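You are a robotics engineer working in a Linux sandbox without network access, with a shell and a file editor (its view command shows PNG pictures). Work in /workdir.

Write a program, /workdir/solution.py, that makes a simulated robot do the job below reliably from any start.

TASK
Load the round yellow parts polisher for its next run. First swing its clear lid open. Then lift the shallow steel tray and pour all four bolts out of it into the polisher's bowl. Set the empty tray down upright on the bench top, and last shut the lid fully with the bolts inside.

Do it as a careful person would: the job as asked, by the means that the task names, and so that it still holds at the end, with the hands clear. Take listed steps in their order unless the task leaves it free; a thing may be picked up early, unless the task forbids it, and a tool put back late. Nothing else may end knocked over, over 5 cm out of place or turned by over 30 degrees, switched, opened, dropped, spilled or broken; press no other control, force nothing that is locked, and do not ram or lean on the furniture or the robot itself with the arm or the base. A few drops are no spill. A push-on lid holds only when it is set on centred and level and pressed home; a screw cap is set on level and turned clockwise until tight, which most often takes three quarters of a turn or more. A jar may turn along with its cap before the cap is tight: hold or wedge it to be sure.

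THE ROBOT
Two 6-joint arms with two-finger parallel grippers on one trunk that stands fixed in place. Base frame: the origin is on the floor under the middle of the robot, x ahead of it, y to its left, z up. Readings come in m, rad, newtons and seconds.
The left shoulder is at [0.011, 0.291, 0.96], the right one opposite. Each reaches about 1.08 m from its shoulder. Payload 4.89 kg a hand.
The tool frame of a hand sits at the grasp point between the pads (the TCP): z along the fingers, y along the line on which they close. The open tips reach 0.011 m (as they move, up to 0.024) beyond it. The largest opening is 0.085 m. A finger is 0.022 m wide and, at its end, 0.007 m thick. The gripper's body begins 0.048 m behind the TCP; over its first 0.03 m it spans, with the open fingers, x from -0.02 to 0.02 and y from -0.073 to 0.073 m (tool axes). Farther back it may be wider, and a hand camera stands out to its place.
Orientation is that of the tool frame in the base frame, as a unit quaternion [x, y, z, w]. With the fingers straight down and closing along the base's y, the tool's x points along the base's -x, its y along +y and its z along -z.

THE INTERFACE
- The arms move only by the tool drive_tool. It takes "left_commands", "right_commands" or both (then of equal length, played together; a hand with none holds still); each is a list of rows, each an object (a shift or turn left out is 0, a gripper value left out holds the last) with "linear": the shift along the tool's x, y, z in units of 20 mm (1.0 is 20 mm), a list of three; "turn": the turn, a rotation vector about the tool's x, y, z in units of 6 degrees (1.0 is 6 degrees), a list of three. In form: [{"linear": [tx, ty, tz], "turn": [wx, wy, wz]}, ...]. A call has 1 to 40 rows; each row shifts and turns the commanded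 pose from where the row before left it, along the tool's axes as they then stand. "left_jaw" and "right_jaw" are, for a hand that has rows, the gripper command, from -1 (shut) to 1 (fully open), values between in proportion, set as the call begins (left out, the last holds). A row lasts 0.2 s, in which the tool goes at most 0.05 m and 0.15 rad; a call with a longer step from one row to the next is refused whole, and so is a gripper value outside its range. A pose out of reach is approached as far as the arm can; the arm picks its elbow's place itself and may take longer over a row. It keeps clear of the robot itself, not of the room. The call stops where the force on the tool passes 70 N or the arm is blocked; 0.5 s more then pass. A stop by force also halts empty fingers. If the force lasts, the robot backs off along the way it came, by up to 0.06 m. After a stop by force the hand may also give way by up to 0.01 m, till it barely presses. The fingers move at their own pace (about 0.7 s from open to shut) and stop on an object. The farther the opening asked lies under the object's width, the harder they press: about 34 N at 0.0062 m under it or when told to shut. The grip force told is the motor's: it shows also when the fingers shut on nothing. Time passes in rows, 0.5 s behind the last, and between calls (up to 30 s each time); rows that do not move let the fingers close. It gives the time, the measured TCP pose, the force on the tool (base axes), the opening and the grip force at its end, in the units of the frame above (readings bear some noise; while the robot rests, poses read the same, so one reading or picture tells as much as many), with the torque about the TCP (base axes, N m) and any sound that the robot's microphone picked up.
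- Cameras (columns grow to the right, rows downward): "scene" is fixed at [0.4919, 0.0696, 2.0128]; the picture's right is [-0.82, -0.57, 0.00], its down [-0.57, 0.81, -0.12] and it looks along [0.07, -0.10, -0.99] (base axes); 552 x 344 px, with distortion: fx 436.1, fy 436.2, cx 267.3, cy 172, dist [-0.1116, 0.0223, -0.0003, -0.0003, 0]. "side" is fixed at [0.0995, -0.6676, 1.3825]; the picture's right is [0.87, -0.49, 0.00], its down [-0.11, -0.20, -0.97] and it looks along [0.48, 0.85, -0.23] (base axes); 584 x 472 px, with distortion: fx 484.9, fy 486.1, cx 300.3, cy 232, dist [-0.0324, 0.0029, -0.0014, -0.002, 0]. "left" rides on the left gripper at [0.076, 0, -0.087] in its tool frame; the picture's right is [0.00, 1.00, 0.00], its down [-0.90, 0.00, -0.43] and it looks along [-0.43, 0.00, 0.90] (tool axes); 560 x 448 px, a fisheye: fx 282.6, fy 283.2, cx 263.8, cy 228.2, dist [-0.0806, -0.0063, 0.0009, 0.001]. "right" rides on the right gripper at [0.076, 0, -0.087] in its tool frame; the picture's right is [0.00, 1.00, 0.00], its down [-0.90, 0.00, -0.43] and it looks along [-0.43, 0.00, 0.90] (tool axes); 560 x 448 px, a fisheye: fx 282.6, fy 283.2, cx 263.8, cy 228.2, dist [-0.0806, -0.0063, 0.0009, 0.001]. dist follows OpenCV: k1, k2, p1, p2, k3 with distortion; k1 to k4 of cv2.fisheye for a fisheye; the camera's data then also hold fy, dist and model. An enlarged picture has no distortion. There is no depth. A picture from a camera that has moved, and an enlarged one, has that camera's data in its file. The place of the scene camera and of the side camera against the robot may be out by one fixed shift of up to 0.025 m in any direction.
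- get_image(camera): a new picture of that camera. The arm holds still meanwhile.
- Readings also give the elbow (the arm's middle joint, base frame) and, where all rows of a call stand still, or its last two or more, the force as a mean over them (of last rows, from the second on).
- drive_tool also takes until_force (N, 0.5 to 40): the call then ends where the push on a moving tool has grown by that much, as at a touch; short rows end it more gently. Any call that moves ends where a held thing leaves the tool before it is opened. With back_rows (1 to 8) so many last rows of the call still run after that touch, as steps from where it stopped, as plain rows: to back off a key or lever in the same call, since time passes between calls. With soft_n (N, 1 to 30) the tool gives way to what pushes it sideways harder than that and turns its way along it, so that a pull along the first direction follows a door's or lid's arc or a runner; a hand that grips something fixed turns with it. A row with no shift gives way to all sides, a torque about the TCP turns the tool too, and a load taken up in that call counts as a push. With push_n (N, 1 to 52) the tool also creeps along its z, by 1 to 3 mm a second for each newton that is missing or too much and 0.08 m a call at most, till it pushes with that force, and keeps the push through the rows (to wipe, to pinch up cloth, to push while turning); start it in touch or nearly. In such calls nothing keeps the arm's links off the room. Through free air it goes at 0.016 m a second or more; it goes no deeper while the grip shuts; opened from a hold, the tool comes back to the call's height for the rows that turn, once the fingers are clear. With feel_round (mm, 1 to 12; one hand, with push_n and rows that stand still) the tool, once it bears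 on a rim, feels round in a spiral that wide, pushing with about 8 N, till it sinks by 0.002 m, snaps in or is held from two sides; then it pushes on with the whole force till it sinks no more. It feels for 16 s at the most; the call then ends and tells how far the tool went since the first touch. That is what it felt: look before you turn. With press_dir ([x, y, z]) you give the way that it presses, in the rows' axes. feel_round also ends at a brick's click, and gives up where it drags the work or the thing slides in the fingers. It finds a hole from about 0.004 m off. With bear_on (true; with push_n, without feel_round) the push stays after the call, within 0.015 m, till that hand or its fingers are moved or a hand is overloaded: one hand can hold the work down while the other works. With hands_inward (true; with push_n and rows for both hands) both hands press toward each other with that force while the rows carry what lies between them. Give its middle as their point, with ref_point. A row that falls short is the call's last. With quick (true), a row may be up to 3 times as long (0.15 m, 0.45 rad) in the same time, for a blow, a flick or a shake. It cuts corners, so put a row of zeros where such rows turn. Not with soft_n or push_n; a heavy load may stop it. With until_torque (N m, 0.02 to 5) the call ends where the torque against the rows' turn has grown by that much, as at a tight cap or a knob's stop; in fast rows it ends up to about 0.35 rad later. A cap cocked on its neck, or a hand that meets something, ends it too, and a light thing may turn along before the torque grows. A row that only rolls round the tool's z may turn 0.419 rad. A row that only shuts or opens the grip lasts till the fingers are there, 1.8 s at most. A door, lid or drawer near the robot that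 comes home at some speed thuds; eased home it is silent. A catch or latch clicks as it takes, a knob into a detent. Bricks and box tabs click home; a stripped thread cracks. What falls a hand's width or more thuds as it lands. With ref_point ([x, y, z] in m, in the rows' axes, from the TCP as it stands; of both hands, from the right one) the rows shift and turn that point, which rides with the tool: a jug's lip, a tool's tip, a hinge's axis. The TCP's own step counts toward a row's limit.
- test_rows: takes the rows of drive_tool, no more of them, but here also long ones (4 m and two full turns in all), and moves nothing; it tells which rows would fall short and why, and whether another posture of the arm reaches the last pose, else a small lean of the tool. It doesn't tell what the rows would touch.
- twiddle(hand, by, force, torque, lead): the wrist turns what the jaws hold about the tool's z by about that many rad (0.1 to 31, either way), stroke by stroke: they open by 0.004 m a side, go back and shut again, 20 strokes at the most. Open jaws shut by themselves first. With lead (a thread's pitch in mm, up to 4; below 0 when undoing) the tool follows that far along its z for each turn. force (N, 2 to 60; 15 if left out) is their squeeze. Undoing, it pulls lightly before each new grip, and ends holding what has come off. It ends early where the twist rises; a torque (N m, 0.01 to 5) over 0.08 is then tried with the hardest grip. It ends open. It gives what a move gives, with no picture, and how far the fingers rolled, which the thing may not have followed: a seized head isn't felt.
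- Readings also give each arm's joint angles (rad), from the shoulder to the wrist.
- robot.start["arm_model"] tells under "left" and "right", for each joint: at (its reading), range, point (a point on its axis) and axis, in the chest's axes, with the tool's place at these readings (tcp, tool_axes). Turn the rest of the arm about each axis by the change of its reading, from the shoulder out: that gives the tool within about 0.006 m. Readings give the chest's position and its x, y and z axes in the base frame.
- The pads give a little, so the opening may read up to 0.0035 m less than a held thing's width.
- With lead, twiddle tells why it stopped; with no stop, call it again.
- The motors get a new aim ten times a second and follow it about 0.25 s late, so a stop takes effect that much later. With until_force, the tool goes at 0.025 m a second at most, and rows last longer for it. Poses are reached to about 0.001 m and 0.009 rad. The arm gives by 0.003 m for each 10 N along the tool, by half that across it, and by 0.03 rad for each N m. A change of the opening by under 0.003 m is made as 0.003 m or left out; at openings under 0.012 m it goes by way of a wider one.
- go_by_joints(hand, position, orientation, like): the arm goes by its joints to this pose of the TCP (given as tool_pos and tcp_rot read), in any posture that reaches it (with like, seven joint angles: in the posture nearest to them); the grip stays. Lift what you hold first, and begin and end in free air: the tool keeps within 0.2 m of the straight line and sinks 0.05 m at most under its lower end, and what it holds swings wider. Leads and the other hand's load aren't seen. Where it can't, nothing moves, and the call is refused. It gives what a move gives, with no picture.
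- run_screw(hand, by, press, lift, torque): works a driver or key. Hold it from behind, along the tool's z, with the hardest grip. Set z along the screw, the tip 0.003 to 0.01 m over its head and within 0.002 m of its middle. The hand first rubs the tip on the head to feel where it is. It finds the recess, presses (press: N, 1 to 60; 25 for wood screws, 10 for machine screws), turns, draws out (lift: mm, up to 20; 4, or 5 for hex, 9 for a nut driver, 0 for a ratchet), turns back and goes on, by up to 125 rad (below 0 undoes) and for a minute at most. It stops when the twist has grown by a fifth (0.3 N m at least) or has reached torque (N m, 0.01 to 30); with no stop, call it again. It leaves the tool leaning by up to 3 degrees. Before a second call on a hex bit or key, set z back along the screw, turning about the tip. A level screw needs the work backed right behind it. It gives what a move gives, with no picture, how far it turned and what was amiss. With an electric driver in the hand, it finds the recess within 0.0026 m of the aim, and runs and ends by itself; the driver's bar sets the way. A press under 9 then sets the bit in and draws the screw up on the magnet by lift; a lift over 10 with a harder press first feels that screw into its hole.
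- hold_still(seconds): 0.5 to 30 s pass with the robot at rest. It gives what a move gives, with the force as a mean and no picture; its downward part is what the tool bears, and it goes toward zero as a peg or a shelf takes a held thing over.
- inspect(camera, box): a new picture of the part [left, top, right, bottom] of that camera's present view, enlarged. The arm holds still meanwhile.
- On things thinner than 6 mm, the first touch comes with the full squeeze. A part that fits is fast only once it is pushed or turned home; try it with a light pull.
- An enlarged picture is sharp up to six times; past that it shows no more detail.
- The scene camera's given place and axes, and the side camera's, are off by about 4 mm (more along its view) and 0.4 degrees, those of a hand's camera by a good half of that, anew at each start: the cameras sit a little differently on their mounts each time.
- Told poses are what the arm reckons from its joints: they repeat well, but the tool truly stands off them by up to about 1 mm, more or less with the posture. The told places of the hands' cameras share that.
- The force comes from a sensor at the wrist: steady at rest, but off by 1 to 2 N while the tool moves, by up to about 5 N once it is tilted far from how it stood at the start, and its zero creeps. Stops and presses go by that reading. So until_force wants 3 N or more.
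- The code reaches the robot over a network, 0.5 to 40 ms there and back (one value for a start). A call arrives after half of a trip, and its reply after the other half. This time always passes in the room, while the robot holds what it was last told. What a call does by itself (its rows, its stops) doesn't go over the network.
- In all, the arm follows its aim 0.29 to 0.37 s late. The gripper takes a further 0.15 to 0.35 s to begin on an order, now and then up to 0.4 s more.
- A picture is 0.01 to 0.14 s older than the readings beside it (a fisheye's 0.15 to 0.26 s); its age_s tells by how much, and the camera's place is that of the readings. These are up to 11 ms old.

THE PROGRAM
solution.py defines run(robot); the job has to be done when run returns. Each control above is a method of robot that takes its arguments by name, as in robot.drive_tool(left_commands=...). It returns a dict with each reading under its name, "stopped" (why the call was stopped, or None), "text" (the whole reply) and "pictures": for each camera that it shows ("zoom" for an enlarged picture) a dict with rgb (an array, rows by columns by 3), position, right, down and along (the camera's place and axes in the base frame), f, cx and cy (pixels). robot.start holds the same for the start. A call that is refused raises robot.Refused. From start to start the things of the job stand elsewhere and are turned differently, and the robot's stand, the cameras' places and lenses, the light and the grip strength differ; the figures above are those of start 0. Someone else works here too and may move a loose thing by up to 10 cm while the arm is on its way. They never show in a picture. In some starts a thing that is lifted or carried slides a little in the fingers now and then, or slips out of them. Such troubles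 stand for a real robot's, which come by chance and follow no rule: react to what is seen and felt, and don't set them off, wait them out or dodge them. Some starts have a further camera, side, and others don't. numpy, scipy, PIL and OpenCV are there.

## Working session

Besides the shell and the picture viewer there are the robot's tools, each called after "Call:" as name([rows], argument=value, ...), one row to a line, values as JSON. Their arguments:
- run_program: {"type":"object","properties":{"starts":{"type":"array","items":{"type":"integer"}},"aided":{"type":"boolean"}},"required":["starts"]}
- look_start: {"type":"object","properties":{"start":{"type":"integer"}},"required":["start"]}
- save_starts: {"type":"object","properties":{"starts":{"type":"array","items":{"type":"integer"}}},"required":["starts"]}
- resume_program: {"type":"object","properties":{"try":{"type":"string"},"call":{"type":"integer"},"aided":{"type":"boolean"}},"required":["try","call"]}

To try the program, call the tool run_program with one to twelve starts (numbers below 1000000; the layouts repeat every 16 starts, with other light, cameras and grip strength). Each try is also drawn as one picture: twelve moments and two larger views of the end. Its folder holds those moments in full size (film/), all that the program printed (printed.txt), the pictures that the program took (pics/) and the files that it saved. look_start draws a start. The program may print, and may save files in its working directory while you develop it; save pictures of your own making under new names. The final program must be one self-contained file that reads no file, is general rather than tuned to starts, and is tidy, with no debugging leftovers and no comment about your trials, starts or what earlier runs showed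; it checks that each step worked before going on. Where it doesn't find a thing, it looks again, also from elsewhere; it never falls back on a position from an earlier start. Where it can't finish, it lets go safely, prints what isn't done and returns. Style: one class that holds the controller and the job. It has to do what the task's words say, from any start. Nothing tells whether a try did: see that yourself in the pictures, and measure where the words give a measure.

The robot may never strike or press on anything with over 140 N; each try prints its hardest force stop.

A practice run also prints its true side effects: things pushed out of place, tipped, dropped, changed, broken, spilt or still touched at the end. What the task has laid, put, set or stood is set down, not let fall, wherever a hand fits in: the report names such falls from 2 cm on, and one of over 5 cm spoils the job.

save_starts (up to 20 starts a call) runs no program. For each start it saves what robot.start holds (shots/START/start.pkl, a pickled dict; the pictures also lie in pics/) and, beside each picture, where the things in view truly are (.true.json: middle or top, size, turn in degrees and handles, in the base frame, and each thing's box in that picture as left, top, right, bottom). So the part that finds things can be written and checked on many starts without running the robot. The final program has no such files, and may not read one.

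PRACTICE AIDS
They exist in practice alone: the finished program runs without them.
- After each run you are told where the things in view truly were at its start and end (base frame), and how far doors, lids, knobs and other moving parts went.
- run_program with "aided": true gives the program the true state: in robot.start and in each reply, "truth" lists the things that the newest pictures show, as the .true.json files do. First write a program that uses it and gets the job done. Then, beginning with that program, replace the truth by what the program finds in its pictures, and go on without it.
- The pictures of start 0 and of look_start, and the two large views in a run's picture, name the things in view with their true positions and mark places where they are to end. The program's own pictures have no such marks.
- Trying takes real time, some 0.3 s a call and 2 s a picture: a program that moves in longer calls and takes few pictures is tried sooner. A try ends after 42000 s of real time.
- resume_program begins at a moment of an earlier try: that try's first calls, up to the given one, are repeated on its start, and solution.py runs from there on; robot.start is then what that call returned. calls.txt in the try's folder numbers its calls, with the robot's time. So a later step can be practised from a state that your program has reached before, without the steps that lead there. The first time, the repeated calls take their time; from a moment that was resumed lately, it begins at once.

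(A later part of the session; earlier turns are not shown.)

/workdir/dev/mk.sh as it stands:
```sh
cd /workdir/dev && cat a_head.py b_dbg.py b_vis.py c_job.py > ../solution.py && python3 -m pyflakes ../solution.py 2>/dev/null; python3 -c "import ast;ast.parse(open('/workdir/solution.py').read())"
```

```bash
cd /workdir; cat dev/b_dbg.py; cat dev/b_vis.py
```

```text
    # ---- practice helpers
    log=[]; nsnap=0
    def debug(self,*a):
        np.set_printoptions(precision=4,suppress=True,linewidth=250,legacy='1.25')
        self.log.append(' '.join(str(x) for x in (self.state['clock'],)+a)); open('log.txt','w').write('\n'.join(self.log)+'\n')
    def trace(self,hand):
        s=self.state
        extra=[l for l in s['text'].split('\n') if not l.startswith(('left','right','chest','clock'))]
        self.debug('   ',hand,s[hand+'_tool_pos'],'F',s[hand+'_force'],'M',s[hand+'_moment'],'op',s[hand+'_opening'],extra or '')
    def keep(self,picture,hand,name,plan):
        import pickle
        p=dict(picture,polisher=self.polisher,plan=plan,opening=self.state[hand+'_opening'],tool=self.measured(hand),held=plan and self.held_tray(plan))
        self.nsnap+=1; pickle.dump(p,open(f'{self.nsnap:02d}_{name}.pkl','wb'))
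    # ------------------------------------------------------------------ pictures

    def look(self, hand, name, plan=None):
        """A picture from the hand at rest, with its log brightness and the pixels that the fingers leave clear."""
        self.settle(hand)
        picture = self.robot.get_image(camera=hand)["pictures"][hand]
        self.keep(picture, hand, name, plan)
        return self.prepare(picture, self.measured(hand), self.state[f"{hand}_opening"])

    def prepare(self, picture, tool, opening):
        picture["light"] = np.log(cv2.GaussianBlur(self.channels(picture).max(axis=0), (0, 0), 0.7) + 20)
        gap, tip = opening / 2, self.tip_reach(opening)
        finger = np.array([[x, y, z] for x in (-0.012, 0.014) for y, z in (
            (gap - 0.002, tip), (gap + 0.01, tip), (gap + 0.022, -0.02), (0.075, -0.045), (0.075, -0.06), (0, -0.05))])
        hidden = np.any([self.hull(picture, tool[0] + finger * [1, side, 1] @ tool[1].T) for side in (1, -1)], axis=0)
        rows, columns = np.indices(hidden.shape)
        in_lens = np.hypot(columns - picture["cx"], rows - picture["cy"]) < 0.97 * picture["f"]
        picture["clear"] = (in_lens & ~np.maximum.accumulate(hidden, axis=0)).astype(np.float32)
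        return picture

    @staticmethod
    def project(picture, points):
        """Pixels of points in a hand camera's fisheye picture."""
        x, y, z = ((points - picture["position"]) @ picture[axis] for axis in ("right", "down", "along"))
        spread = np.hypot(x, y) + 1e-12
        angle = np.minimum(np.arctan2(spread, z), 1.5)
        bent = angle * np.polyval([*picture["dist"][::-1], 1], angle ** 2) / spread
        return np.stack([picture["cx"] + picture["f"] * x * bent, picture["cy"] + picture["fy"] * y * bent], axis=-1)

    @staticmethod
    def rays(picture, pixels):
        lens = np.array([[picture["f"], 0, picture["cx"]], [0, picture["fy"], picture["cy"]], [0, 0, 1]])
        flat = cv2.fisheye.undistortPoints(np.asarray(pixels, float).reshape(-1, 1, 2), lens,
                                           np.asarray(picture["dist"], float))[:, 0]
        return flat[:, :1] * picture["right"] + flat[:, 1:] * picture["down"] + picture["along"]

    @staticmethod
    def sample(image, pixels):
        """Values of an image at a table of pixels; zero outside it."""
        return cv2.remap(image, np.ascontiguousarray(pixels, np.float32), None, cv2.INTER_LINEAR)

    @staticmethod
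    def channels(picture):
        return np.moveaxis(picture["rgb"][..., :3].astype(np.float32), -1, 0)

    def yellow(self, picture):
        """How yellow each pixel is, and which pixels are clearly so."""
        red, green, blue = self.channels(picture)
        amount = np.minimum(red, green) - blue
        return amount, amount > 0.19 * (red + green + blue + 20)

    def hull(self, picture, points):
        """Mask of what a convex body with these corners covers."""
        mask = np.zeros(picture["rgb"].shape[:2], np.uint8)
        corners = cv2.convexHull(self.project(picture, points).astype(np.float32))
        return cv2.fillConvexPoly(mask, np.round(corners * 8).astype(np.int32), 1, shift=3) > 0

    @staticmethod
    def normals(pixels):
        along = np.gradient(pixels, axis=-2)
        return along[..., ::-1] * [1, -1] / (np.linalg.norm(along, axis=-1, keepdims=True) + 1e-9)

    @staticmethod
    def blobs(mask, least):
        """Pixel lists (column, row) of the patches of a mask, the largest first."""
        count, labels, stats, _ = cv2.connectedComponentsWithStats(mask.astype(np.uint8))
        order = sorted(range(1, count), key=lambda k: -stats[k, cv2.CC_STAT_AREA])
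        return [np.argwhere(labels == k)[:, ::-1] for k in order if stats[k, cv2.CC_STAT_AREA] >= least]

    # ------------------------------------------------------------------ seeing the polisher

    def bowl_outline(self, picture, centre, uncovered):
        """Pixels round the bowl's yellow: its outer wall and, with the lid up, its rim as well."""
        to_camera = picture["position"] - centre
        facing = np.arctan2(to_camera[1], to_camera[0])
        seen = np.arccos(min(0.99, BOWL_OUTER / np.hypot(*to_camera[:2])))
        top = np.linspace(-seen, seen - 2 * np.pi if uncovered else seen, 40)
        down = np.linspace(0, BOWL_WALL, 12)[1:-1]
        angles = facing + np.concatenate([top, np.full(10, seen), np.linspace(seen, -seen, 40), np.full(10, -seen)])
        depths = np.concatenate([np.zeros(40), down, np.full(40, BOWL_WALL), down[::-1]])
        return self.project(picture, centre + np.column_stack([BOWL_OUTER * np.cos(angles),
                                                               BOWL_OUTER * np.sin(angles), -depths]))

    def fit_bowl(self, picture, yellow, centre, uncovered):
        """Draw the outline onto the edges of the yellow. Returns the centre and the share that found an edge."""
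        for span in (14, 7, 4, 3):
            pixels = self.bowl_outline(picture, centre, uncovered)
            outward = self.normals(pixels)
            outward *= np.sign(np.sum(outward * (pixels - pixels.mean(axis=0))))
            offsets = np.arange(-span - 1, span + 1.1, 0.25)
            profiles = self.sample(yellow, pixels[:, None] + offsets[:, None] * outward[:, None])
            drops = profiles[:, :-8] - profiles[:, 8:]
            edges = pixels + offsets[4:-4][drops.argmax(axis=1), None] * outward
            strong = drops.max(axis=1) > 0.15 * np.median(profiles.max(axis=1)) + 3
            if strong.sum() < 30:
                return centre, 0.0

            def misses(guess):
                return np.sum((self.bowl_outline(picture, guess, uncovered) - edges) * outward, axis=1)[strong]

            centre = least_squares(misses, centre, loss="soft_l1", f_scale=0.7, x_scale=0.01, max_nfev=20).x
        return centre, np.sum(np.abs(misses(centre)) < 1.5) / len(pixels)

    def see_polisher(self, picture):
        """The pose of a round yellow bowl with a red switch below it, or None."""
        red, green, blue = self.channels(picture)
        yellow, coloured = self.yellow(picture)
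        switches = self.blobs(red - np.maximum(green, blue) > 0.33 * (red + green + blue + 20), 8)
        camera, best, best_share = np.asarray(picture["position"]), None, 0.5
        for patch in self.blobs(coloured, 500)[:4]:
            rays = self.rays(picture, patch[::3])
            bearings = np.arctan2(rays[:, 1], rays[:, 0])
            first, last = np.percentile(bearings, [0.2, 99.8])
            distance = BOWL_OUTER / np.sin((last - first) / 2 + 1e-6)
            slope = np.percentile(rays[:, 2] / np.hypot(rays[:, 0], rays[:, 1]), 0.5)
            guess = camera + [distance * np.cos((first + last) / 2), distance * np.sin((first + last) / 2),
                              slope * (distance - BOWL_OUTER) + BOWL_WALL]
            if not 0.15 < distance < 1.0:
                continue
            centre, share = max((self.fit_bowl(picture, yellow, guess, uncovered) for uncovered in (False, True)),
                                key=lambda fit: fit[1])
            for switch in switches if share > best_share else []:
                ray = self.rays(picture, switch.mean(axis=0))[0]
                inward = centre - camera - ray * (centre[2] + SWITCH[2] - camera[2]) / ray[2]
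                if ray[2] < 0 and abs(np.hypot(*inward[:2]) + SWITCH[0]) < 0.025:
                    best, best_share = (centre, self.axes(UP, inward)), share
                    self.info = share, np.hypot(*inward[:2])
                    break
        return best

    def see_lid_angle(self, picture):
        """The angle at which the outlines of the lid and of its dark tab fit the picture best."""
        light, coloured = picture["light"], self.yellow(picture)[1]
        around = np.radians(np.linspace(20, 340, 96))
        disc = np.column_stack([-LID_RADIUS * np.cos(around) - HINGE[0], LID_RADIUS * np.sin(around),
                                np.full(96, LID_UNDER)])
        box = np.array(list(itertools.product((-TAB_END, TAB_LENGTH - TAB_END), (-TAB_WIDTH / 2, TAB_WIDTH / 2),
                                              (TAB_UNDER, TAB_OVER))))

        def score(angle):
            lid = self.turn(LEFT, angle)
            edge = self.project(picture, self.at_polisher(HINGE + disc @ lid.T))
            across = 1.5 * self.normals(edge)
            steps = self.sample(light, (edge + across)[None]) - self.sample(light, (edge - across)[None])
            tab = self.hull(picture, self.at_polisher(HINGE + box @ lid.T))
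            if not tab.any():
                return -1.0
            beside = (cv2.dilate(tab.astype(np.uint8), np.ones((7, 7))) > 0) & ~tab
            return (np.tanh(np.abs(steps.reshape(-1, 6).mean(axis=1)) / 0.15).mean()
                    + np.median(light[beside]) - light[tab].mean() - coloured[tab].mean())

        angles = np.arange(-2.0, 99.0, 0.5)
        self.scores = np.array([score(a) for a in angles])
        return max(angles, key=score)

    # ------------------------------------------------------------------ seeing the tray

    def from_above(self, picture, image, centre, reach, cell):
        """An image laid onto the level plane through centre; columns run along x and rows along y."""
        steps = cell * np.arange(-round(reach / cell), round(reach / cell) + 1)
        x, y = np.meshgrid(steps, steps)
        return self.sample(image, self.project(picture, centre + np.stack([x, y, 0 * x], axis=-1)))

    @staticmethod
    def line_strength(before, on, after):
        """From 0 to 1: how much three values across a line differ, as a step or as a ridge."""
        return np.tanh(np.hypot(after - before, 2 * on - before - after) / 0.25)

    def tray_guesses(self, picture, centre, reach, cell=0.002):
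        """Poses round centre at which four straight lines make a rectangle of the tray's size, the best first."""
        layers = np.dstack([self.from_above(picture, picture[name], centre, reach, cell) for name in ("light", "clear")])
        middle, half, guesses = len(layers) // 2, np.round(np.divide(TRAY_HALF, cell)).astype(int), []
        for yaw in range(0, 180, 3):
            turned = cv2.warpAffine(layers, cv2.getRotationMatrix2D((middle, middle), yaw, 1), layers.shape[:2])
            total = 1.0
            for view, along, across in ((turned, *half), (turned.transpose(1, 0, 2), *half[::-1])):
                light, clear = np.moveaxis(cv2.blur(view, (13, 1)), -1, 0)
                line = self.line_strength(np.roll(light, 1, axis=0), light, np.roll(light, -1, axis=0))
                line *= cv2.erode(clear, np.ones((3, 1))) > 0.999
                wall = cv2.blur(cv2.dilate(line, np.ones((3, 1))), (2 * along - 9, 1)) + 0.05
                total = (total * np.roll(wall, across, axis=0) * np.roll(wall, -across, axis=0)).T
            _, best, _, (column, row) = cv2.minMaxLoc(total)
            axes = self.turn(UP, yaw)
            guesses.append((best, centre + axes @ [cell * (column - middle), cell * (row - middle), 0], axes))
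        return [guess[1:] for guess in sorted(guesses, key=lambda guess: -guess[0])]

    def wall_scores(self, picture, centres, frames, half):
        """For each pose and wall: how well the edges of its rim and its foot lie on lines, and how much is in view."""
        outward, size = np.array([AHEAD, LEFT, -AHEAD, -LEFT]), np.append(half, 0)
        rim = (outward[:, None] + np.linspace(-0.92, 0.92, 24)[:, None] * np.cross(UP, outward)[:, None]) * size
        outer, inner = rim + outward[:, None] * TRAY_WALL / 2, rim - outward[:, None] * TRAY_WALL / 2
        camera = np.einsum("ni,nij->nj", picture["position"] - centres, frames)
        foot = np.where((camera @ outward.T > np.abs(outward) @ size)[..., None, None],
                        outer - TRAY_HEIGHT * UP, inner - (TRAY_HEIGHT - TRAY_WALL) * UP)
        lines = np.stack(np.broadcast_arrays(outer, inner, foot), axis=2).reshape(len(centres), -1, 3)
        pixels = self.project(picture, centres[:, None] + lines @ frames.transpose(0, 2, 1))
        across = 1.3 * self.normals(pixels.reshape(-1, 24, 2)).reshape(pixels.shape)
        pieces = len(centres), 4, -1, 4
        values = [self.sample(picture["light"], pixels + k * across).reshape(pieces).mean(axis=-1) for k in (-1, 0, 1)]
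        clear = (self.sample(picture["clear"], pixels) > 0.999).reshape(pieces).all(axis=-1)
        return (self.line_strength(*values) * clear).sum(axis=-1) / (clear.sum(axis=-1) + 0.1), clear.mean(axis=-1)

    def fit_tray(self, picture, pose, half, shift, swing):
        """Refine a pose by about so many metres along and degrees about its axes.

        Returns the pose, its merit and whether at least three walls are clearly seen there.
        """
        def poses(steps):
            swings = Rotation.from_rotvec(np.radians(steps[:, 3:])).as_matrix()
            return pose[0] + steps[:, :3] @ pose[1].T, pose[1] @ swings

        def merits(steps):
            scores, shares = self.wall_scores(picture, *poses(steps), half)
            weights = np.minimum(shares, 0.4)
            return (np.sqrt(scores) * weights).sum(axis=1) / (weights.sum(axis=1) + 0.04) \
                - 0.004 * np.sum((steps / (spread + 1e-9)) ** 2, axis=1)

        chance, spread = np.random.default_rng(0), np.array([*shift, *swing])
        steps = chance.normal(0, 1.3 * spread, (2000, 6))
        for kept, scale in ((60, 0.4), (40, 0.3), (20, 0.2), (10, 0.15), (5, 0.1), (3, 0.05)):
            best = steps[np.argsort(-merits(steps))[:kept]]
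            steps = np.vstack([best, np.resize(best, (500, 6)) + chance.normal(0, scale * spread, (500, 6))])
        best = steps[[np.argmax(merits(steps))]]
        centres, frames = poses(best)
        scores, shares = self.wall_scores(picture, centres, frames, half)
        self.info = scores[0].round(2), shares[0].round(1)
        in_view = scores[shares > 0.2]
        return (centres[0], frames[0]), merits(best)[0], len(in_view) >= 3 and in_view.min() > 0.25

    def see_tray(self, picture, centre, reach, expected=()):
        """The pose of the tray standing on the bench within reach of centre, or None."""
        fits = [self.fit_tray(picture, guess, TRAY_HALF, (0.004, 0.004, 0.002), (0, 0, 1.5))
                for guess in [*expected, *self.tray_guesses(picture, centre, reach)[:3]]]
        self.fits = fits
        return max((fit for fit in fits if fit[2]), key=lambda fit: fit[1], default=[None])[0]

    def see_clutter(self, picture, tray, reach=0.24, cell=0.002):
        """Points on the bench round the tray at which something darker lies."""
        centre = np.append(tray[0][:2], self.bench_height)
        free = picture["clear"] * ~self.hull(picture, tray[0] + 1.1 * self.tray_outline(TRAY_HALF) @ tray[1].T)
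        light, free = (self.from_above(picture, image, centre, reach, cell) for image in (picture["light"], free))
        levels = np.clip((light - 3) * 96, 0, 255).astype(np.uint8)
        darker = (cv2.medianBlur(levels, 31).astype(int) - levels > 30) & (free > 0.999)
        rows, columns = np.nonzero(cv2.morphologyEx(darker.astype(np.uint8), cv2.MORPH_OPEN, np.ones((4, 4))))
        points = centre + np.column_stack([cell * columns - reach, cell * rows - reach, 0 * rows])
        return points[np.linalg.norm((points - self.polisher[0])[:, :2], axis=1) > 0.135]

    def bolts_left(self, picture, pose, half):
        """Whether the tray's smooth floor shows the fine detail of a bolt."""
        floor = self.tray_outline(np.subtract(half, TRAY_WALL)) * [1, 1, 0] + (0.005 - TRAY_HEIGHT) * UP
        inside = self.hull(picture, pose[0] + floor @ pose[1].T) & (cv2.erode(picture["clear"], np.ones((9, 9))) > 0)
        self.info = np.sum(inside & (cv2.cornerMinEigenVal(picture["light"], 5) > 0.06 ** 2))
        return np.sum(inside & (cv2.cornerMinEigenVal(picture["light"], 5) > 0.06 ** 2)) > 70

    def count_bolts(self, picture, cell=0.001):
        """Count the grey bars on the bowl's green floor."""
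        red, green, blue = self.channels(picture)
        colour = (2 * green - red - blue + 8) / (red + green + blue + 25)
        colour = self.from_above(picture, colour, self.at_polisher([0, 0, 0.004 - BOWL_DEPTH]), 0.11, cell)
        rows, columns = np.indices(colour.shape) - len(colour) // 2
        radius = cell * np.hypot(rows, columns)
        grey = colour < (np.median(colour[radius < 0.07]) + np.percentile(colour[radius < 0.02], 10)) / 2
        hub = max(self.blobs(cv2.erode((grey & (radius < 0.025)).astype(np.uint8), np.ones((9, 9))), 1),
                  key=len, default=np.full((1, 2), len(colour) // 2)).mean(axis=0) - len(colour) // 2
        radius = cell * np.hypot(rows - hub[1], columns - hub[0])
        grey = (grey & (0.014 < radius) & (radius < BOWL_INNER + 0.003)).astype(np.float32)
        self.grey = grey.copy(); self.covers = []
        reach, half_width = BOLT_LENGTH / cell / 2, BOLT_WIDTH / cell / 2
        y, x = np.mgrid[-22:23, -22:23]
        frames = [(abs(x * np.cos(a) + y * np.sin(a)), abs(y * np.cos(a) - x * np.sin(a)))
                  for a in np.linspace(0, np.pi, 24, endpoint=False)]
        bars = [((along < reach - 1) & (across < half_width - 0.7)).astype(np.float32) for along, across in frames]
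        for count in range(2 * BOLTS):
            covers = np.array([cv2.filter2D(grey, -1, bar / bar.sum(), borderType=cv2.BORDER_CONSTANT) for bar in bars])
            which, row, column = np.unravel_index(covers.argmax(), covers.shape)
            self.covers.append(round(float(covers.max()), 2))
            if covers.max() < 0.4:
                break
            spot = np.zeros_like(grey)
            spot[row, column] = 1
            grey[cv2.dilate(spot, cv2.dilate(bars[which], np.ones((3, 3))).astype(np.uint8)) > 0] = 0
        return count
```

```bash
cd /workdir; sed -n 1,330p dev/c_job.py
```

```text
    # ------------------------------------------------------------------ the polisher and its lid

    def find_polisher(self):
        """Look over the bench from high up, from one place after another."""
        for yaw, pitch, hand in itertools.product((0.0, 25.0, -25.0), (45.0, 60.0), HANDS):
            axes = self.turn(UP, yaw) @ self.axes(self.turn(LEFT, pitch) @ AHEAD, -UP)
            view = np.array([0.42, -0.2, 1.33]) * self.mirror(hand), axes
            if self.ease(hand, [view]) > 0:
                self.travel(hand, view, opening=FULL_OPENING)
                seen = self.see_polisher(self.look(hand, "search"))
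                if seen:
                    self.polisher = seen
                    return
        raise RuntimeError("the polisher isn't to be seen")

    def study_polisher(self):
        """Measure the polisher from close in front of it. Returns the angle of its lid."""
        for aside in (0.0, 0.0, 0.03, -0.03, 0.0):
            hand, camera, _ = self.choose_lid_hand()
            self.travel(hand, self.view(camera, [-0.26, aside, 0.11], 15.0), opening=FULL_OPENING)
            picture = self.look(hand, "front")
            seen = self.see_polisher(picture)
            if seen is None:
                self.find_polisher()
                continue
            moved, self.polisher = np.linalg.norm(seen[0] - self.polisher[0]), seen
            if moved < 0.03:
                self.debug("polisher", seen[0], self.heading(seen[1]), self.info, "moved", moved, "lid", self.see_lid_angle(picture))
                return self.see_lid_angle(picture)
        raise RuntimeError("the polisher can't be measured")

    def fork(self, lid_angle, pitch, opening, finger, camera):
        """Pose with the tab between the open fingers, touching the lower (-1) or the upper (+1) one."""
        lid, hand = self.turn(LEFT, lid_angle), self.turn(LEFT, pitch)
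        if finger < 0:
            tip = lid @ [0.018 - TAB_END, 0, TAB_UNDER]
        else:
            tip = lid @ [-TAB_END, 0, TAB_OVER] + 0.017 * (hand if lid_angle > pitch else lid) @ AHEAD
        position = HINGE + tip - hand @ [self.tip_reach(opening), 0, finger * opening / 2]
        return self.at_polisher(position), self.polisher[1] @ self.axes(hand @ AHEAD, camera * LEFT)

    def view(self, camera, position, pitch):
        """Pose that points at the polisher so many degrees downward, with the camera on the given side."""
        return self.at_polisher(position), self.polisher[1] @ self.axes(self.turn(LEFT, pitch) @ AHEAD, camera * LEFT)

    def choose_lid_hand(self):
        """The hand, its camera's side and the steepest pitch with which it reaches the raised tab."""
        options = []
        for hand, pitch in itertools.product(HANDS, (40.0, 35.0, 30.0, 25.0)):
            camera = -1 if hand == "left" else 1
            top = self.shifted(self.fork(LID_OPEN + 4, pitch, 0.08, 1, camera), 0.025 * UP)
            elbow = self.solve_arm(hand, [top])[0][0, 2]
            options.append((elbow > 0.3, pitch if elbow > 0.3 else -pitch, elbow, hand, camera, pitch))
        return max(options)[3:]

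    def open_lid(self):
        for attempt in range(5):
            angle = self.study_polisher()
            if angle > LID_OPEN - 8:
                return
            if attempt < 4:
                self.raise_lid(angle)
        raise RuntimeError("the lid doesn't stay open")

    def raise_lid(self, angle):
        """Lift the tab on one finger; the other finger keeps the lid from running ahead."""
        hand, camera, _ = self.choose_lid_hand()
        path = [self.fork(a, np.interp(a, [0, 40], [15, 25]), 0.04, -1, camera)
                for a in np.linspace(angle - 4, LID_OPEN, 38)]
        approach = [self.shifted(path[0], -0.05 * path[0][1][:, 2]), path[0]]
        if not self.drive(hand, approach, opening=0.04, until_force=8):
            self.drive(hand, path[1:], until_force=15)
        self.step_aside(hand, -0.07 * self.aim[hand][1][:, 2])

    def shut_lid(self):
        pressed = False
        for attempt in range(5):
            angle = self.study_polisher()
            if pressed and angle < 1.5:
                return
            if attempt < 4:
                pressed = self.lower_lid(LID_OPEN if abs(angle - LID_OPEN) < 4 and not attempt else angle)
        raise RuntimeError("the lid doesn't shut")

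    def lower_lid(self, angle):
        """Hook the upper finger over the tab, ease the lid down and press it home. True if it came to a firm stop."""
        def pose(lid_angle, opening):
            return self.fork(lid_angle, np.interp(lid_angle, [0, 50], [15, steepest]), opening, 1, camera)

        hand, camera, steepest = self.choose_lid_hand()
        opening, pressed = 0.08 if angle > 50 else 0.04, False
        hooked = pose(angle + 3, opening)
        outward = self.polisher[1] @ self.turn(LEFT, angle) @ -AHEAD
        above = self.shifted(hooked, 0.022 * outward)
        before = self.shifted(above, -0.09 * self.polisher[1][:, 0])
        self.move(hand, [before], opening=opening)
        stopped = self.drive(hand, [above], until_force=8) or self.drive(hand, [hooked], speed=0.03, until_force=8)
        if not stopped and angle > 50:
            stopped = self.drive(hand, [pose(a, 0.08) for a in np.linspace(angle, 50, 18)], until_force=15)
        if not stopped:
            stopped = self.drive(hand, [pose(a, 0.04) for a in np.linspace(min(angle, 47), 3, 18)],
                                 opening=0.04, until_force=15)
        if not stopped:
            pressed = bool(self.drive(hand, [self.shifted(pose(0, 0.04), -0.01 * UP)], speed=0.01, until_force=8))
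            self.debug("pressed", self.aim[hand][0] - pose(0, 0.04)[0])
        self.step_aside(hand, 0.012 * UP, speed=0.05)
        self.step_aside(hand, -0.07 * self.aim[hand][1][:, 2])
        return pressed

    # ------------------------------------------------------------------ planning the grip and the pour

    def tray_outline(self, half):
        """Points along the rim and the foot of the tray, from the middle of its rim."""
        corners = np.array([[1, 1], [-1, 1], [-1, -1], [1, -1], [1, 1]]) * half
        rim = np.vstack([np.linspace(a, b, 18, endpoint=False) for a, b in zip(corners, corners[1:])])
        return np.vstack([np.column_stack([rim, np.full(len(rim), z)]) for z in (0, -TRAY_HEIGHT)])

    @staticmethod
    def tool_path(plan, tray_path):
        position, axes = plan["grip"]
        return [(centre + frame @ position, frame @ axes) for centre, frame in tray_path]

    def tipped(self, plan, ways, tilts):
        """Axes of the tray tipped by so many degrees, with its pouring corner leading the given way."""
        return self.turn(UP, ways) @ self.turn(LEFT, tilts) @ self.turn(UP, -plan["side"] * plan["skew"])

    @staticmethod
    def pour_way(plan, tilts):
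        return plan["side"] * np.interp(tilts, [0, POUR_TILT], plan["ways"])

    def pour_path(self, plan, tilts):
        """Tray poses that tip it over a far corner, kept as low over the bowl as its rim allows.

        Also tells whether that corner stays well inside the bowl.
        """
        lip, way = np.array([plan["half"][0], plan["side"] * plan["half"][1], 0]), self.pour_way(plan, tilts)
        frames = self.tipped(plan, way, tilts)
        lips = -0.025 * self.turn(UP, way)[:, :, 0]
        body = (self.tray_outline(plan["half"]) - lip) @ frames.transpose(0, 2, 1)
        lips[:, 0] = np.minimum(lips[:, 0], 0.075 - body[:, :, 0].max(axis=1))
        body = body + lips[:, None]
        inside = BOWL_INNER - 0.022 - np.hypot(body[:, :, 0], body[:, :, 1])
        floor = np.clip(0.022 - 1.5 * inside, -0.025, 0.022)
        lips[:, 2] = (floor - body[:, :, 2]).max(axis=1)
        off_centre = np.hypot(lips[:, 0], lips[:, 1]) - np.interp(tilts, [40, 85], [0.075, 0.045])
        path = [(self.at_polisher(at - frame @ lip), self.polisher[1] @ frame) for at, frame in zip(lips, frames)]
        return path, off_centre.max() < 0

    def carry_path(self, start, end, spin):
        """Level way of the tray: up, across while it spins by so many degrees, and down."""
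        height = max(start[0][2], end[0][2]) + 0.008
        if np.linalg.norm(end[0] - start[0]) > 0.12 or abs(spin) > 30:
            height = max(height, self.polisher[0][2] + TRAY_HEIGHT + 0.03)
        leave, arrive = (np.append(pose[0][:2], height) for pose in (start, end))
        level = self.turn(UP, self.heading(start[1]))
        across = [(leave + t * (arrive - leave), self.turn(UP, t * spin) @ level) for t in np.linspace(0, 1, 13)]
        return self.between(start, across[0], 4) + across[1:] + [end]

    def best_carry(self, plan, start, end):
        """The room that the better of the two ways round leaves, and that way."""
        spin = (self.heading(end[1]) - self.heading(start[1]) + 180) % 360 - 180
        paths = [self.carry_path(start, end, turn) for turn in (spin, spin - np.copysign(360, spin))]
        short, long = (self.ease(plan["hand"], self.tool_path(plan, [start] + path)) for path in paths)
        return (short, paths[0]) if short > 0.2 or short >= long else (long, paths[1])

    def way_home(self, plan, place):
        """Way from the end of the pour to just over the place, coming level on the way. None if there is no room."""
        out = self.pour_path(plan, np.linspace(POUR_TILT, 90, 6))[0]
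        outline, way, t = self.tray_outline(plan["half"]), self.pour_way(plan, 90.0), np.linspace(0, 1, 21)
        turn = self.heading(self.polisher[1].T @ place[1]) + plan["side"] * plan["skew"] - way
        turn = (turn + 180) % 360 - 180
        for spin, power in itertools.product((turn, turn - np.copysign(360, turn)), (2.0, 1.0, 0.6)):
            frames = self.polisher[1] @ self.tipped(plan, way + t * spin, 90 * (1 - t ** power))
            centres = out[-1][0] + np.outer(t, place[0] - out[-1][0])
            body = outline @ frames.transpose(0, 2, 1)
            radius = np.linalg.norm((centres[:, None] + body - self.polisher[0])[..., :2], axis=-1)
            centres[:, 2] = self.polisher[0][2] + (np.interp(radius, [0.135, 0.185], [0.025, -0.07]) - body[..., 2]).max(axis=1)
            path = out + list(zip(centres, frames)) + [self.shifted(place, 0.03 * UP)]
            if self.room_distance(centres[:, None] + body).min() > 0.015 \
                    and self.ease(plan["hand"], self.tool_path(plan, path)) > 0.1:
                return path
        return None

    def crowding(self, tray, plan):
        """From 0 to 2: how near other things lie to the outer finger and the knuckle behind it."""
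        spots = tray[0] + (plan["grip"][0] + [[0, -0.015 * plan["side"], 0], [-0.04, -0.03 * plan["side"], 0]]) @ tray[1].T
        gap = np.linalg.norm((self.clutter[:, None] - spots)[..., :2], axis=-1).min(initial=1.0)
        return np.interp(gap, [0.015, 0.045], [2.0, 0.0])

    def plan_tray(self, tray, failed):
        """The best way to take the tray by a wall and pour it.

        In a plan the tray's x runs along the gripped wall, the way that the fingers lean,
        and side tells whether the tray lies to their left (+1) or right (-1).
        """
        best, tilts = None, np.linspace(0, POUR_TILT, 11)
        for hand, quarter, side, lean in itertools.product(HANDS, range(4), (1, -1), (40.0, 25.0)):
            half = TRAY_HALF[::-1] if quarter % 2 else TRAY_HALF
            start = tray[0], tray[1] @ self.turn(UP, 90.0 * quarter)
            slant = self.turn(LEFT, -lean)
            height = 0.024 * np.cos(np.radians(lean)) + 0.011 * np.sin(np.radians(lean)) - GRIP_DEPTH
            grip = np.array([-0.015 * np.sin(np.radians(lean)), -side * half[1], height]), self.axes(slant @ -UP, AHEAD)
            plan = {"hand": hand, "quarter": quarter, "side": side, "half": half, "grip": grip}
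            taking = self.ease(hand, self.tool_path(plan, [start, self.shifted(start, 0.08 * UP)]))
            if taking <= 0:
                continue
            spot = start[0] + start[1] @ grip[0]
            merit = 0.5 * (quarter % 2 == 0) + 0.005 * lean - self.crowding(start, plan) \
                - 2 * sum(np.linalg.norm(spot - other) < 0.04 for other in failed)
            for skew, first, last in itertools.product((45.0, 30.0, 60.0), (45.0, 60.0, 75.0, 90.0), (120.0, 135.0, 150.0)):
                option = dict(plan, skew=skew, ways=(first, last))
                score = merit - 0.01 * abs(skew - 45)
                if best and score + taking <= best["score"]:
                    continue
                pour, centred = self.pour_path(option, tilts)
                room = min(taking, self.ease(hand, self.tool_path(plan, pour))) if centred else -1
                if room > 0 and (not best or score + room > best["score"]):
                    room = min(room, self.best_carry(plan, start, pour[0])[0])
                    if room > 0 and (not best or score + room > best["score"]):
                        best = dict(option, score=score + room, room=room)
        if best is None:
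            raise RuntimeError("no way to take the tray and pour it")
        return best

    # ------------------------------------------------------------------ the tray

    def survey(self):
        """Find the tray standing on the bench, looking down from one place after another."""
        for spot in ([-0.24, -0.04, 0.2], [-0.24, 0.08, 0.17], [-0.2, -0.15, 0.17], [-0.29, -0.04, 0.24], [-0.2, 0.2, 0.22]):
            view = self.at_polisher(spot), self.polisher[1] @ self.axes(-UP, -AHEAD)
            hands = [hand for hand in HANDS if self.ease(hand, [view]) > 0]
            if not hands:
                continue
            hand = min(hands, key=lambda hand: np.linalg.norm(self.aim[hand][0] - view[0]))
            self.travel(hand, view, opening=FULL_OPENING)
            picture = self.look(hand, "survey")
            seen = self.see_polisher(picture)
            if seen and np.linalg.norm(seen[0] - self.polisher[0]) > 0.02:
                self.polisher = seen
            tray = self.see_tray(picture, self.at_polisher([-0.2, 0, TRAY_HEIGHT - RIM_HEIGHT]), 0.38)
            self.debug("survey", tray and (tray[0], self.heading(tray[1])), [(round(f[1], 2), f[2]) for f in self.fits], seen and seen[0] - self.polisher[0])
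            if tray:
                self.clutter = np.vstack([self.clutter, self.see_clutter(picture, tray)])
                return tray
        raise RuntimeError("the tray isn't to be seen standing on the bench")

    def take_tray(self):
        """Grip the tray by a wall and raise it a little. Returns the plan of the grip and the pour."""
        failed = []
        for _ in range(10):
            tray = self.survey()
            plan = self.plan_tray(tray, failed)
            self.debug("plan", {k: v for k, v in plan.items() if k != "grip"})
            hand = plan["hand"]
            stand = tray[0], tray[1] @ self.turn(UP, 90.0 * plan["quarter"])
            self.travel(hand, self.shifted(self.tool_path(plan, [stand])[0], 0.1 * UP), opening=WALL_GAP)
            stand = self.line_up(plan, stand)
            if stand is None:
                continue
            if not self.pinch(plan, stand):
                self.debug("PINCH FAILED", self.state["stopped"], self.state[hand + "_opening"])
                failed.append(self.tool_path(plan, [stand])[0][0])
                self.let_go(hand)
            elif plan["askew"] and len(failed) < 4:
                self.debug("ASKEW FAIL")
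                failed.append(self.tool_path(plan, [stand])[0][0])
                self.put_down(plan)
            else:
                return plan
        raise RuntimeError("the tray can't be gripped")

    def line_up(self, plan, stand):
        """Come down over the wall, looking again at each stop. None if the tray is no longer there."""
        hand, quarter = plan["hand"], self.turn(UP, 90.0 * plan["quarter"])
        for _ in range(4):
            seen = self.see_tray(self.look(hand, "sight", plan), stand[0], 0.23, [(stand[0], stand[1] @ quarter.T)])
            self.debug("sight", seen and (seen[0] - stand[0], self.heading(stand[1].T @ seen[1] @ quarter)), [(round(f[1], 2), f[2]) for f in self.fits])
            if seen is None:
                break
            error = np.append((seen[0] - stand[0])[:2], 0)
            twist = (self.heading(stand[1].T @ seen[1] @ quarter) + 90) % 180 - 90
            if np.linalg.norm(error) > 0.025 or abs(twist) > 8:
                break
            stand = stand[0] + error, stand[1] @ self.turn(UP, twist)
            over = self.shifted(self.tool_path(plan, [stand])[0], 0.035 * UP)
            if np.linalg.norm(over[0] - self.aim[hand][0]) < 0.006:
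                return stand
            self.move(hand, [over], speed=0.1)
        self.step_aside(hand, 0.06 * UP)
        return None

    def pinch(self, plan, stand):
        """Feel for the tray's floor, shut the fingers on the wall, and try the grip with a small lift."""
        hand, grip = plan["hand"], self.tool_path(plan, [stand])[0]
        if self.drive(hand, [self.shifted(grip, 0.03 * UP), self.shifted(grip, 0.02 * UP)], until_force=5):
            return False
        self.drive(hand, [self.shifted(grip, -0.008 * UP)], speed=0.01, until_force=4)
        self.debug("floor", (self.aim[hand][0] - grip[0]) * 1000, bool(self.state["stopped"]))
        self.step_aside(hand, 0.002 * UP)
        empty = self.settle(hand)
        if not 0.0012 < self.set_opening(hand, 0) < 0.0055:
            return False
        stand = plan["stand"] = self.held_tray(plan)
        self.step_aside(hand, 0.012 * UP, speed=0.03)
        weight = (empty - self.settle(hand))[2]
        self.debug("weight", weight)
        if weight < 1.2 or not self.holds(hand) or not self.follow_slide(plan, "lifted"):
            self.drive(hand, [self.shifted(self.aim[hand], -0.012 * UP)], until_force=4)
            return False
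        self.holding = plan
        self.home = self.home or (stand[0], stand[1] @ self.turn(UP, -90.0 * plan["quarter"]))
        plan["askew"] = stand[0][2] > self.home[0][2] + 0.004 or self.tilt(self.held_tray(plan)) > 3
        return True

    def follow_slide(self, plan, name):
        """Look at the held tray and allow for how it has moved in the fingers. False if it isn't seen."""
        hand, held = plan["hand"], self.held_tray(plan)
        picture = self.look(hand, name, plan)
        pose, merit, seen = self.fit_tray(picture, held, plan["half"], (0.005, 0.0015, 0.007), (1, 2.5, 0.5))
        self.debug(name, "in hand", (pose[0] - held[0]) @ held[1] * 1000, np.degrees(Rotation.from_matrix(held[1].T @ pose[1]).as_rotvec()), round(merit, 2), seen)
        plan["loaded"] = self.bolts_left(picture, pose, plan["half"])
        if seen:
            offset = (pose[0] - held[0]) @ held[1]
            slide = (offset - plan.setdefault("bias", offset)) * [1, 0, 1]
            back = self.turn(LEFT, -np.degrees(Rotation.from_matrix(held[1].T @ pose[1]).as_rotvec()[1]))
            plan["grip"] = back @ (plan["grip"][0] - slide), back @ plan["grip"][1]
            plan["sunk"] = plan.get("sunk", 0.0) - slide[2]
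            self.debug("   sunk", round(plan["sunk"] * 1000, 1), "loaded", plan["loaded"], self.info)
        return seen
```

```bash
cd /workdir; sed -n 331,800p dev/c_job.py; cat dev/rep.sh
```

```text
    @staticmethod
    def tilt(pose):
        return np.degrees(np.arccos(np.clip(pose[1][2, 2], -1, 1)))

    def holds(self, hand):
        return self.state[f"{hand}_opening"] > 0.0012

    def held_tray(self, plan):
        position, axes = self.aim[plan["hand"]]
        frame = axes @ plan["grip"][1].T
        return position - frame @ plan["grip"][0], frame

    def carry(self, plan, tray_path, speed):
        """Move the held tray. False if it was stopped or is no longer in the hand."""
        stopped = self.drive(plan["hand"], self.tool_path(plan, tray_path), speed=speed)
        if stopped: self.debug("CARRY STOPPED", stopped, self.aim[plan["hand"]][0])
        return not stopped and self.holds(plan["hand"])

    def pour(self, plan, most_sunk):
        """Tip the tray over the bowl and bring it level again. True if it was seen to be empty."""
        hand, tilts = plan["hand"], np.linspace(0, POUR_TILT, 51)
        path = self.pour_path(plan, tilts)[0]
        way = self.best_carry(plan, self.held_tray(plan), path[0])[1]
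        home = self.way_home(plan, self.resting_places(plan)[0])
        self.debug("way home", home is not None)
        if not (self.carry(plan, way[:4], 0.04) and self.carry(plan, way[4:], 0.12)
                and self.follow_slide(plan, "over") and plan["sunk"] < most_sunk):
            self.debug("NO POUR FAIL")
            return False
        empty, tipping = False, self.carry(plan, path[:35:2], 0.1) and self.carry(plan, path[35:], 0.06)
        for shake in [[], [path[-5], path[-1]] * 3, [path[-8], path[-1]] * 3]:
            tipping = tipping and not empty and self.carry(plan, shake, 0.2)
            if tipping:
                self.follow_slide(plan, "poured")
                empty = not plan["loaded"]
        if self.holds(hand):
            back = path[np.abs(tilts - self.tilt(self.held_tray(plan))).argmin()::-2] + path[:1]
            self.carry(plan, home if empty and home else back, 0.2)
        return empty

    def resting_places(self, plan):
        """Free places at or near the tray's first one, those further in from the bench's edge first."""
        heading = self.heading(self.home[1]) + 90 * plan["quarter"]
        axes = max(self.turn(UP, [heading, heading + 180]), key=lambda axes: axes[:, 0] @ plan["stand"][1][:, 0])
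        inward = self.axes(UP, self.polisher[0] - self.home[0])
        places = []
        for aside, ahead in itertools.product((0, 0.03, -0.03), (0.04, 0.03, 0.02, 0.01, 0)):
            place = self.home[0] + inward @ [ahead, aside, 0], axes
            rim = place[0] + self.tray_outline(plan["half"]) @ axes.T
            under = np.all(np.abs((self.clutter - place[0]) @ axes)[:, :2] < np.add(plan["half"], 0.025), axis=1)
            free = np.linalg.norm((rim - self.polisher[0])[:, :2], axis=1).min() > 0.155 and not under.any() \
                and self.crowding(place, plan) < 0.5 and self.ease(plan["hand"], self.tool_path(plan, [place])) > 0.2
            if (free or aside == ahead == 0) and all(np.linalg.norm(place[0] - other[0]) > 0.028 for other in places):
                places.append(place)
        return places

    def put_down(self, plan):
        """Lower the tray till the bench bears it, and let go. True if it came to stand at the bench's height."""
        hand, flat = plan["hand"], False
        for place in self.resting_places(plan)[:3]:
            over, held = self.shifted(place, 0.03 * UP), self.held_tray(plan)
            self.debug("place", place[0] - self.home[0])
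            if self.holds(hand) and np.linalg.norm(held[0] - over[0]) > 0.01:
                self.carry(plan, self.best_carry(plan, held, over)[1], 0.15)
            if not self.holds(hand):
                break
            if self.drive(hand, self.tool_path(plan, [self.shifted(place, -0.012 * UP)]), speed=0.02, until_force=4):
                self.debug("touch", (self.held_tray(plan)[0] - place[0]) * 1000, bool(self.state["stopped"]))
                flat = self.holds(hand) and self.follow_slide(plan, "down") and self.held_tray(plan)[0][2] < place[0][2] + 0.007
                self.debug("flat", flat, (self.held_tray(plan)[0] - place[0]) * 1000)
            if flat:
                break
        self.let_go(hand)
        return flat

    def let_go(self, hand):
        self.set_opening(hand, WALL_GAP)
        self.holding = None
        self.step_aside(hand, 0.03 * UP, speed=0.05)
        self.step_aside(hand, 0.07 * UP)

    def bolts_in_bowl(self):
        """Count the bolts from above the bowl; from a second place too, if some may be hidden."""
        hand, camera, _ = self.choose_lid_hand()
        count = 0
        for position in ([-0.01, -0.06 * camera, 0.15], [-0.04, -0.02 * camera, 0.13]):
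            view = self.view(camera, position, 60.0)
            if count < BOLTS and self.ease(hand, [view]) > 0:
                self.travel(hand, view, opening=FULL_OPENING)
                count = max(count, self.count_bolts(self.look(hand, "bowl")))
                self.debug("bolts", count, self.covers)
        return count

    def load_bowl(self):
        """Pour and set down, taking the tray anew whenever it has slid or slipped."""
        empty = False
        for attempt in range(6):
            plan = self.take_tray()
            empty = empty or self.pour(plan, 0.005 if attempt < 3 else 0.01)
            if self.put_down(plan) and empty:
                break
        else:
            raise RuntimeError("the tray doesn't come to stand flat" if empty else "the tray doesn't empty")
        self.survey()
        self.to_do.remove("set the tray down")
        if self.bolts_in_bowl() >= BOLTS:
            self.to_do.remove("pour the bolts into the bowl")

    # ------------------------------------------------------------------ the job

    def run(self):
        try:
            self.find_polisher()
            self.open_lid()
            self.to_do.remove("open the lid")
            self.load_bowl()
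            self.shut_lid()
            self.to_do.remove("shut the lid")
            self.travel(self.choose_lid_hand()[0], None)
        except (RuntimeError, self.robot.Refused) as trouble:
            print(f"Stopped: {trouble}.")
            self.debug("TROUBLE", trouble)
            if self.holding:
                self.put_down(self.holding)
        print("Not done: " + "; ".join(self.to_do) + "." if self.to_do else "Done.")


def run(robot):
    PolisherJob(robot).run()
for d in /workdir/runs/$1_start*; do echo "== ${d##*/}"; grep -E "FAIL|STOP|TROUBLE|None| False$|empty False" $d/log.txt | grep -v "^[0-9.]*     " | cut -c1-200; grep -E " (floor|touch|bolts|pressed) " $d/log.txt | awk '{$1="";printf "%s;",$0} END{print ""}' | sed 's/\(\.[0-9]\)[0-9]*/\1/g; s/ True//g'| cut -c1-260; done
```

```bash
cd /workdir; sh dev/mk.sh; ls runs | tail -5
```

```text
008_start22
009_start15
010_start15
011_start14
011_start7
```

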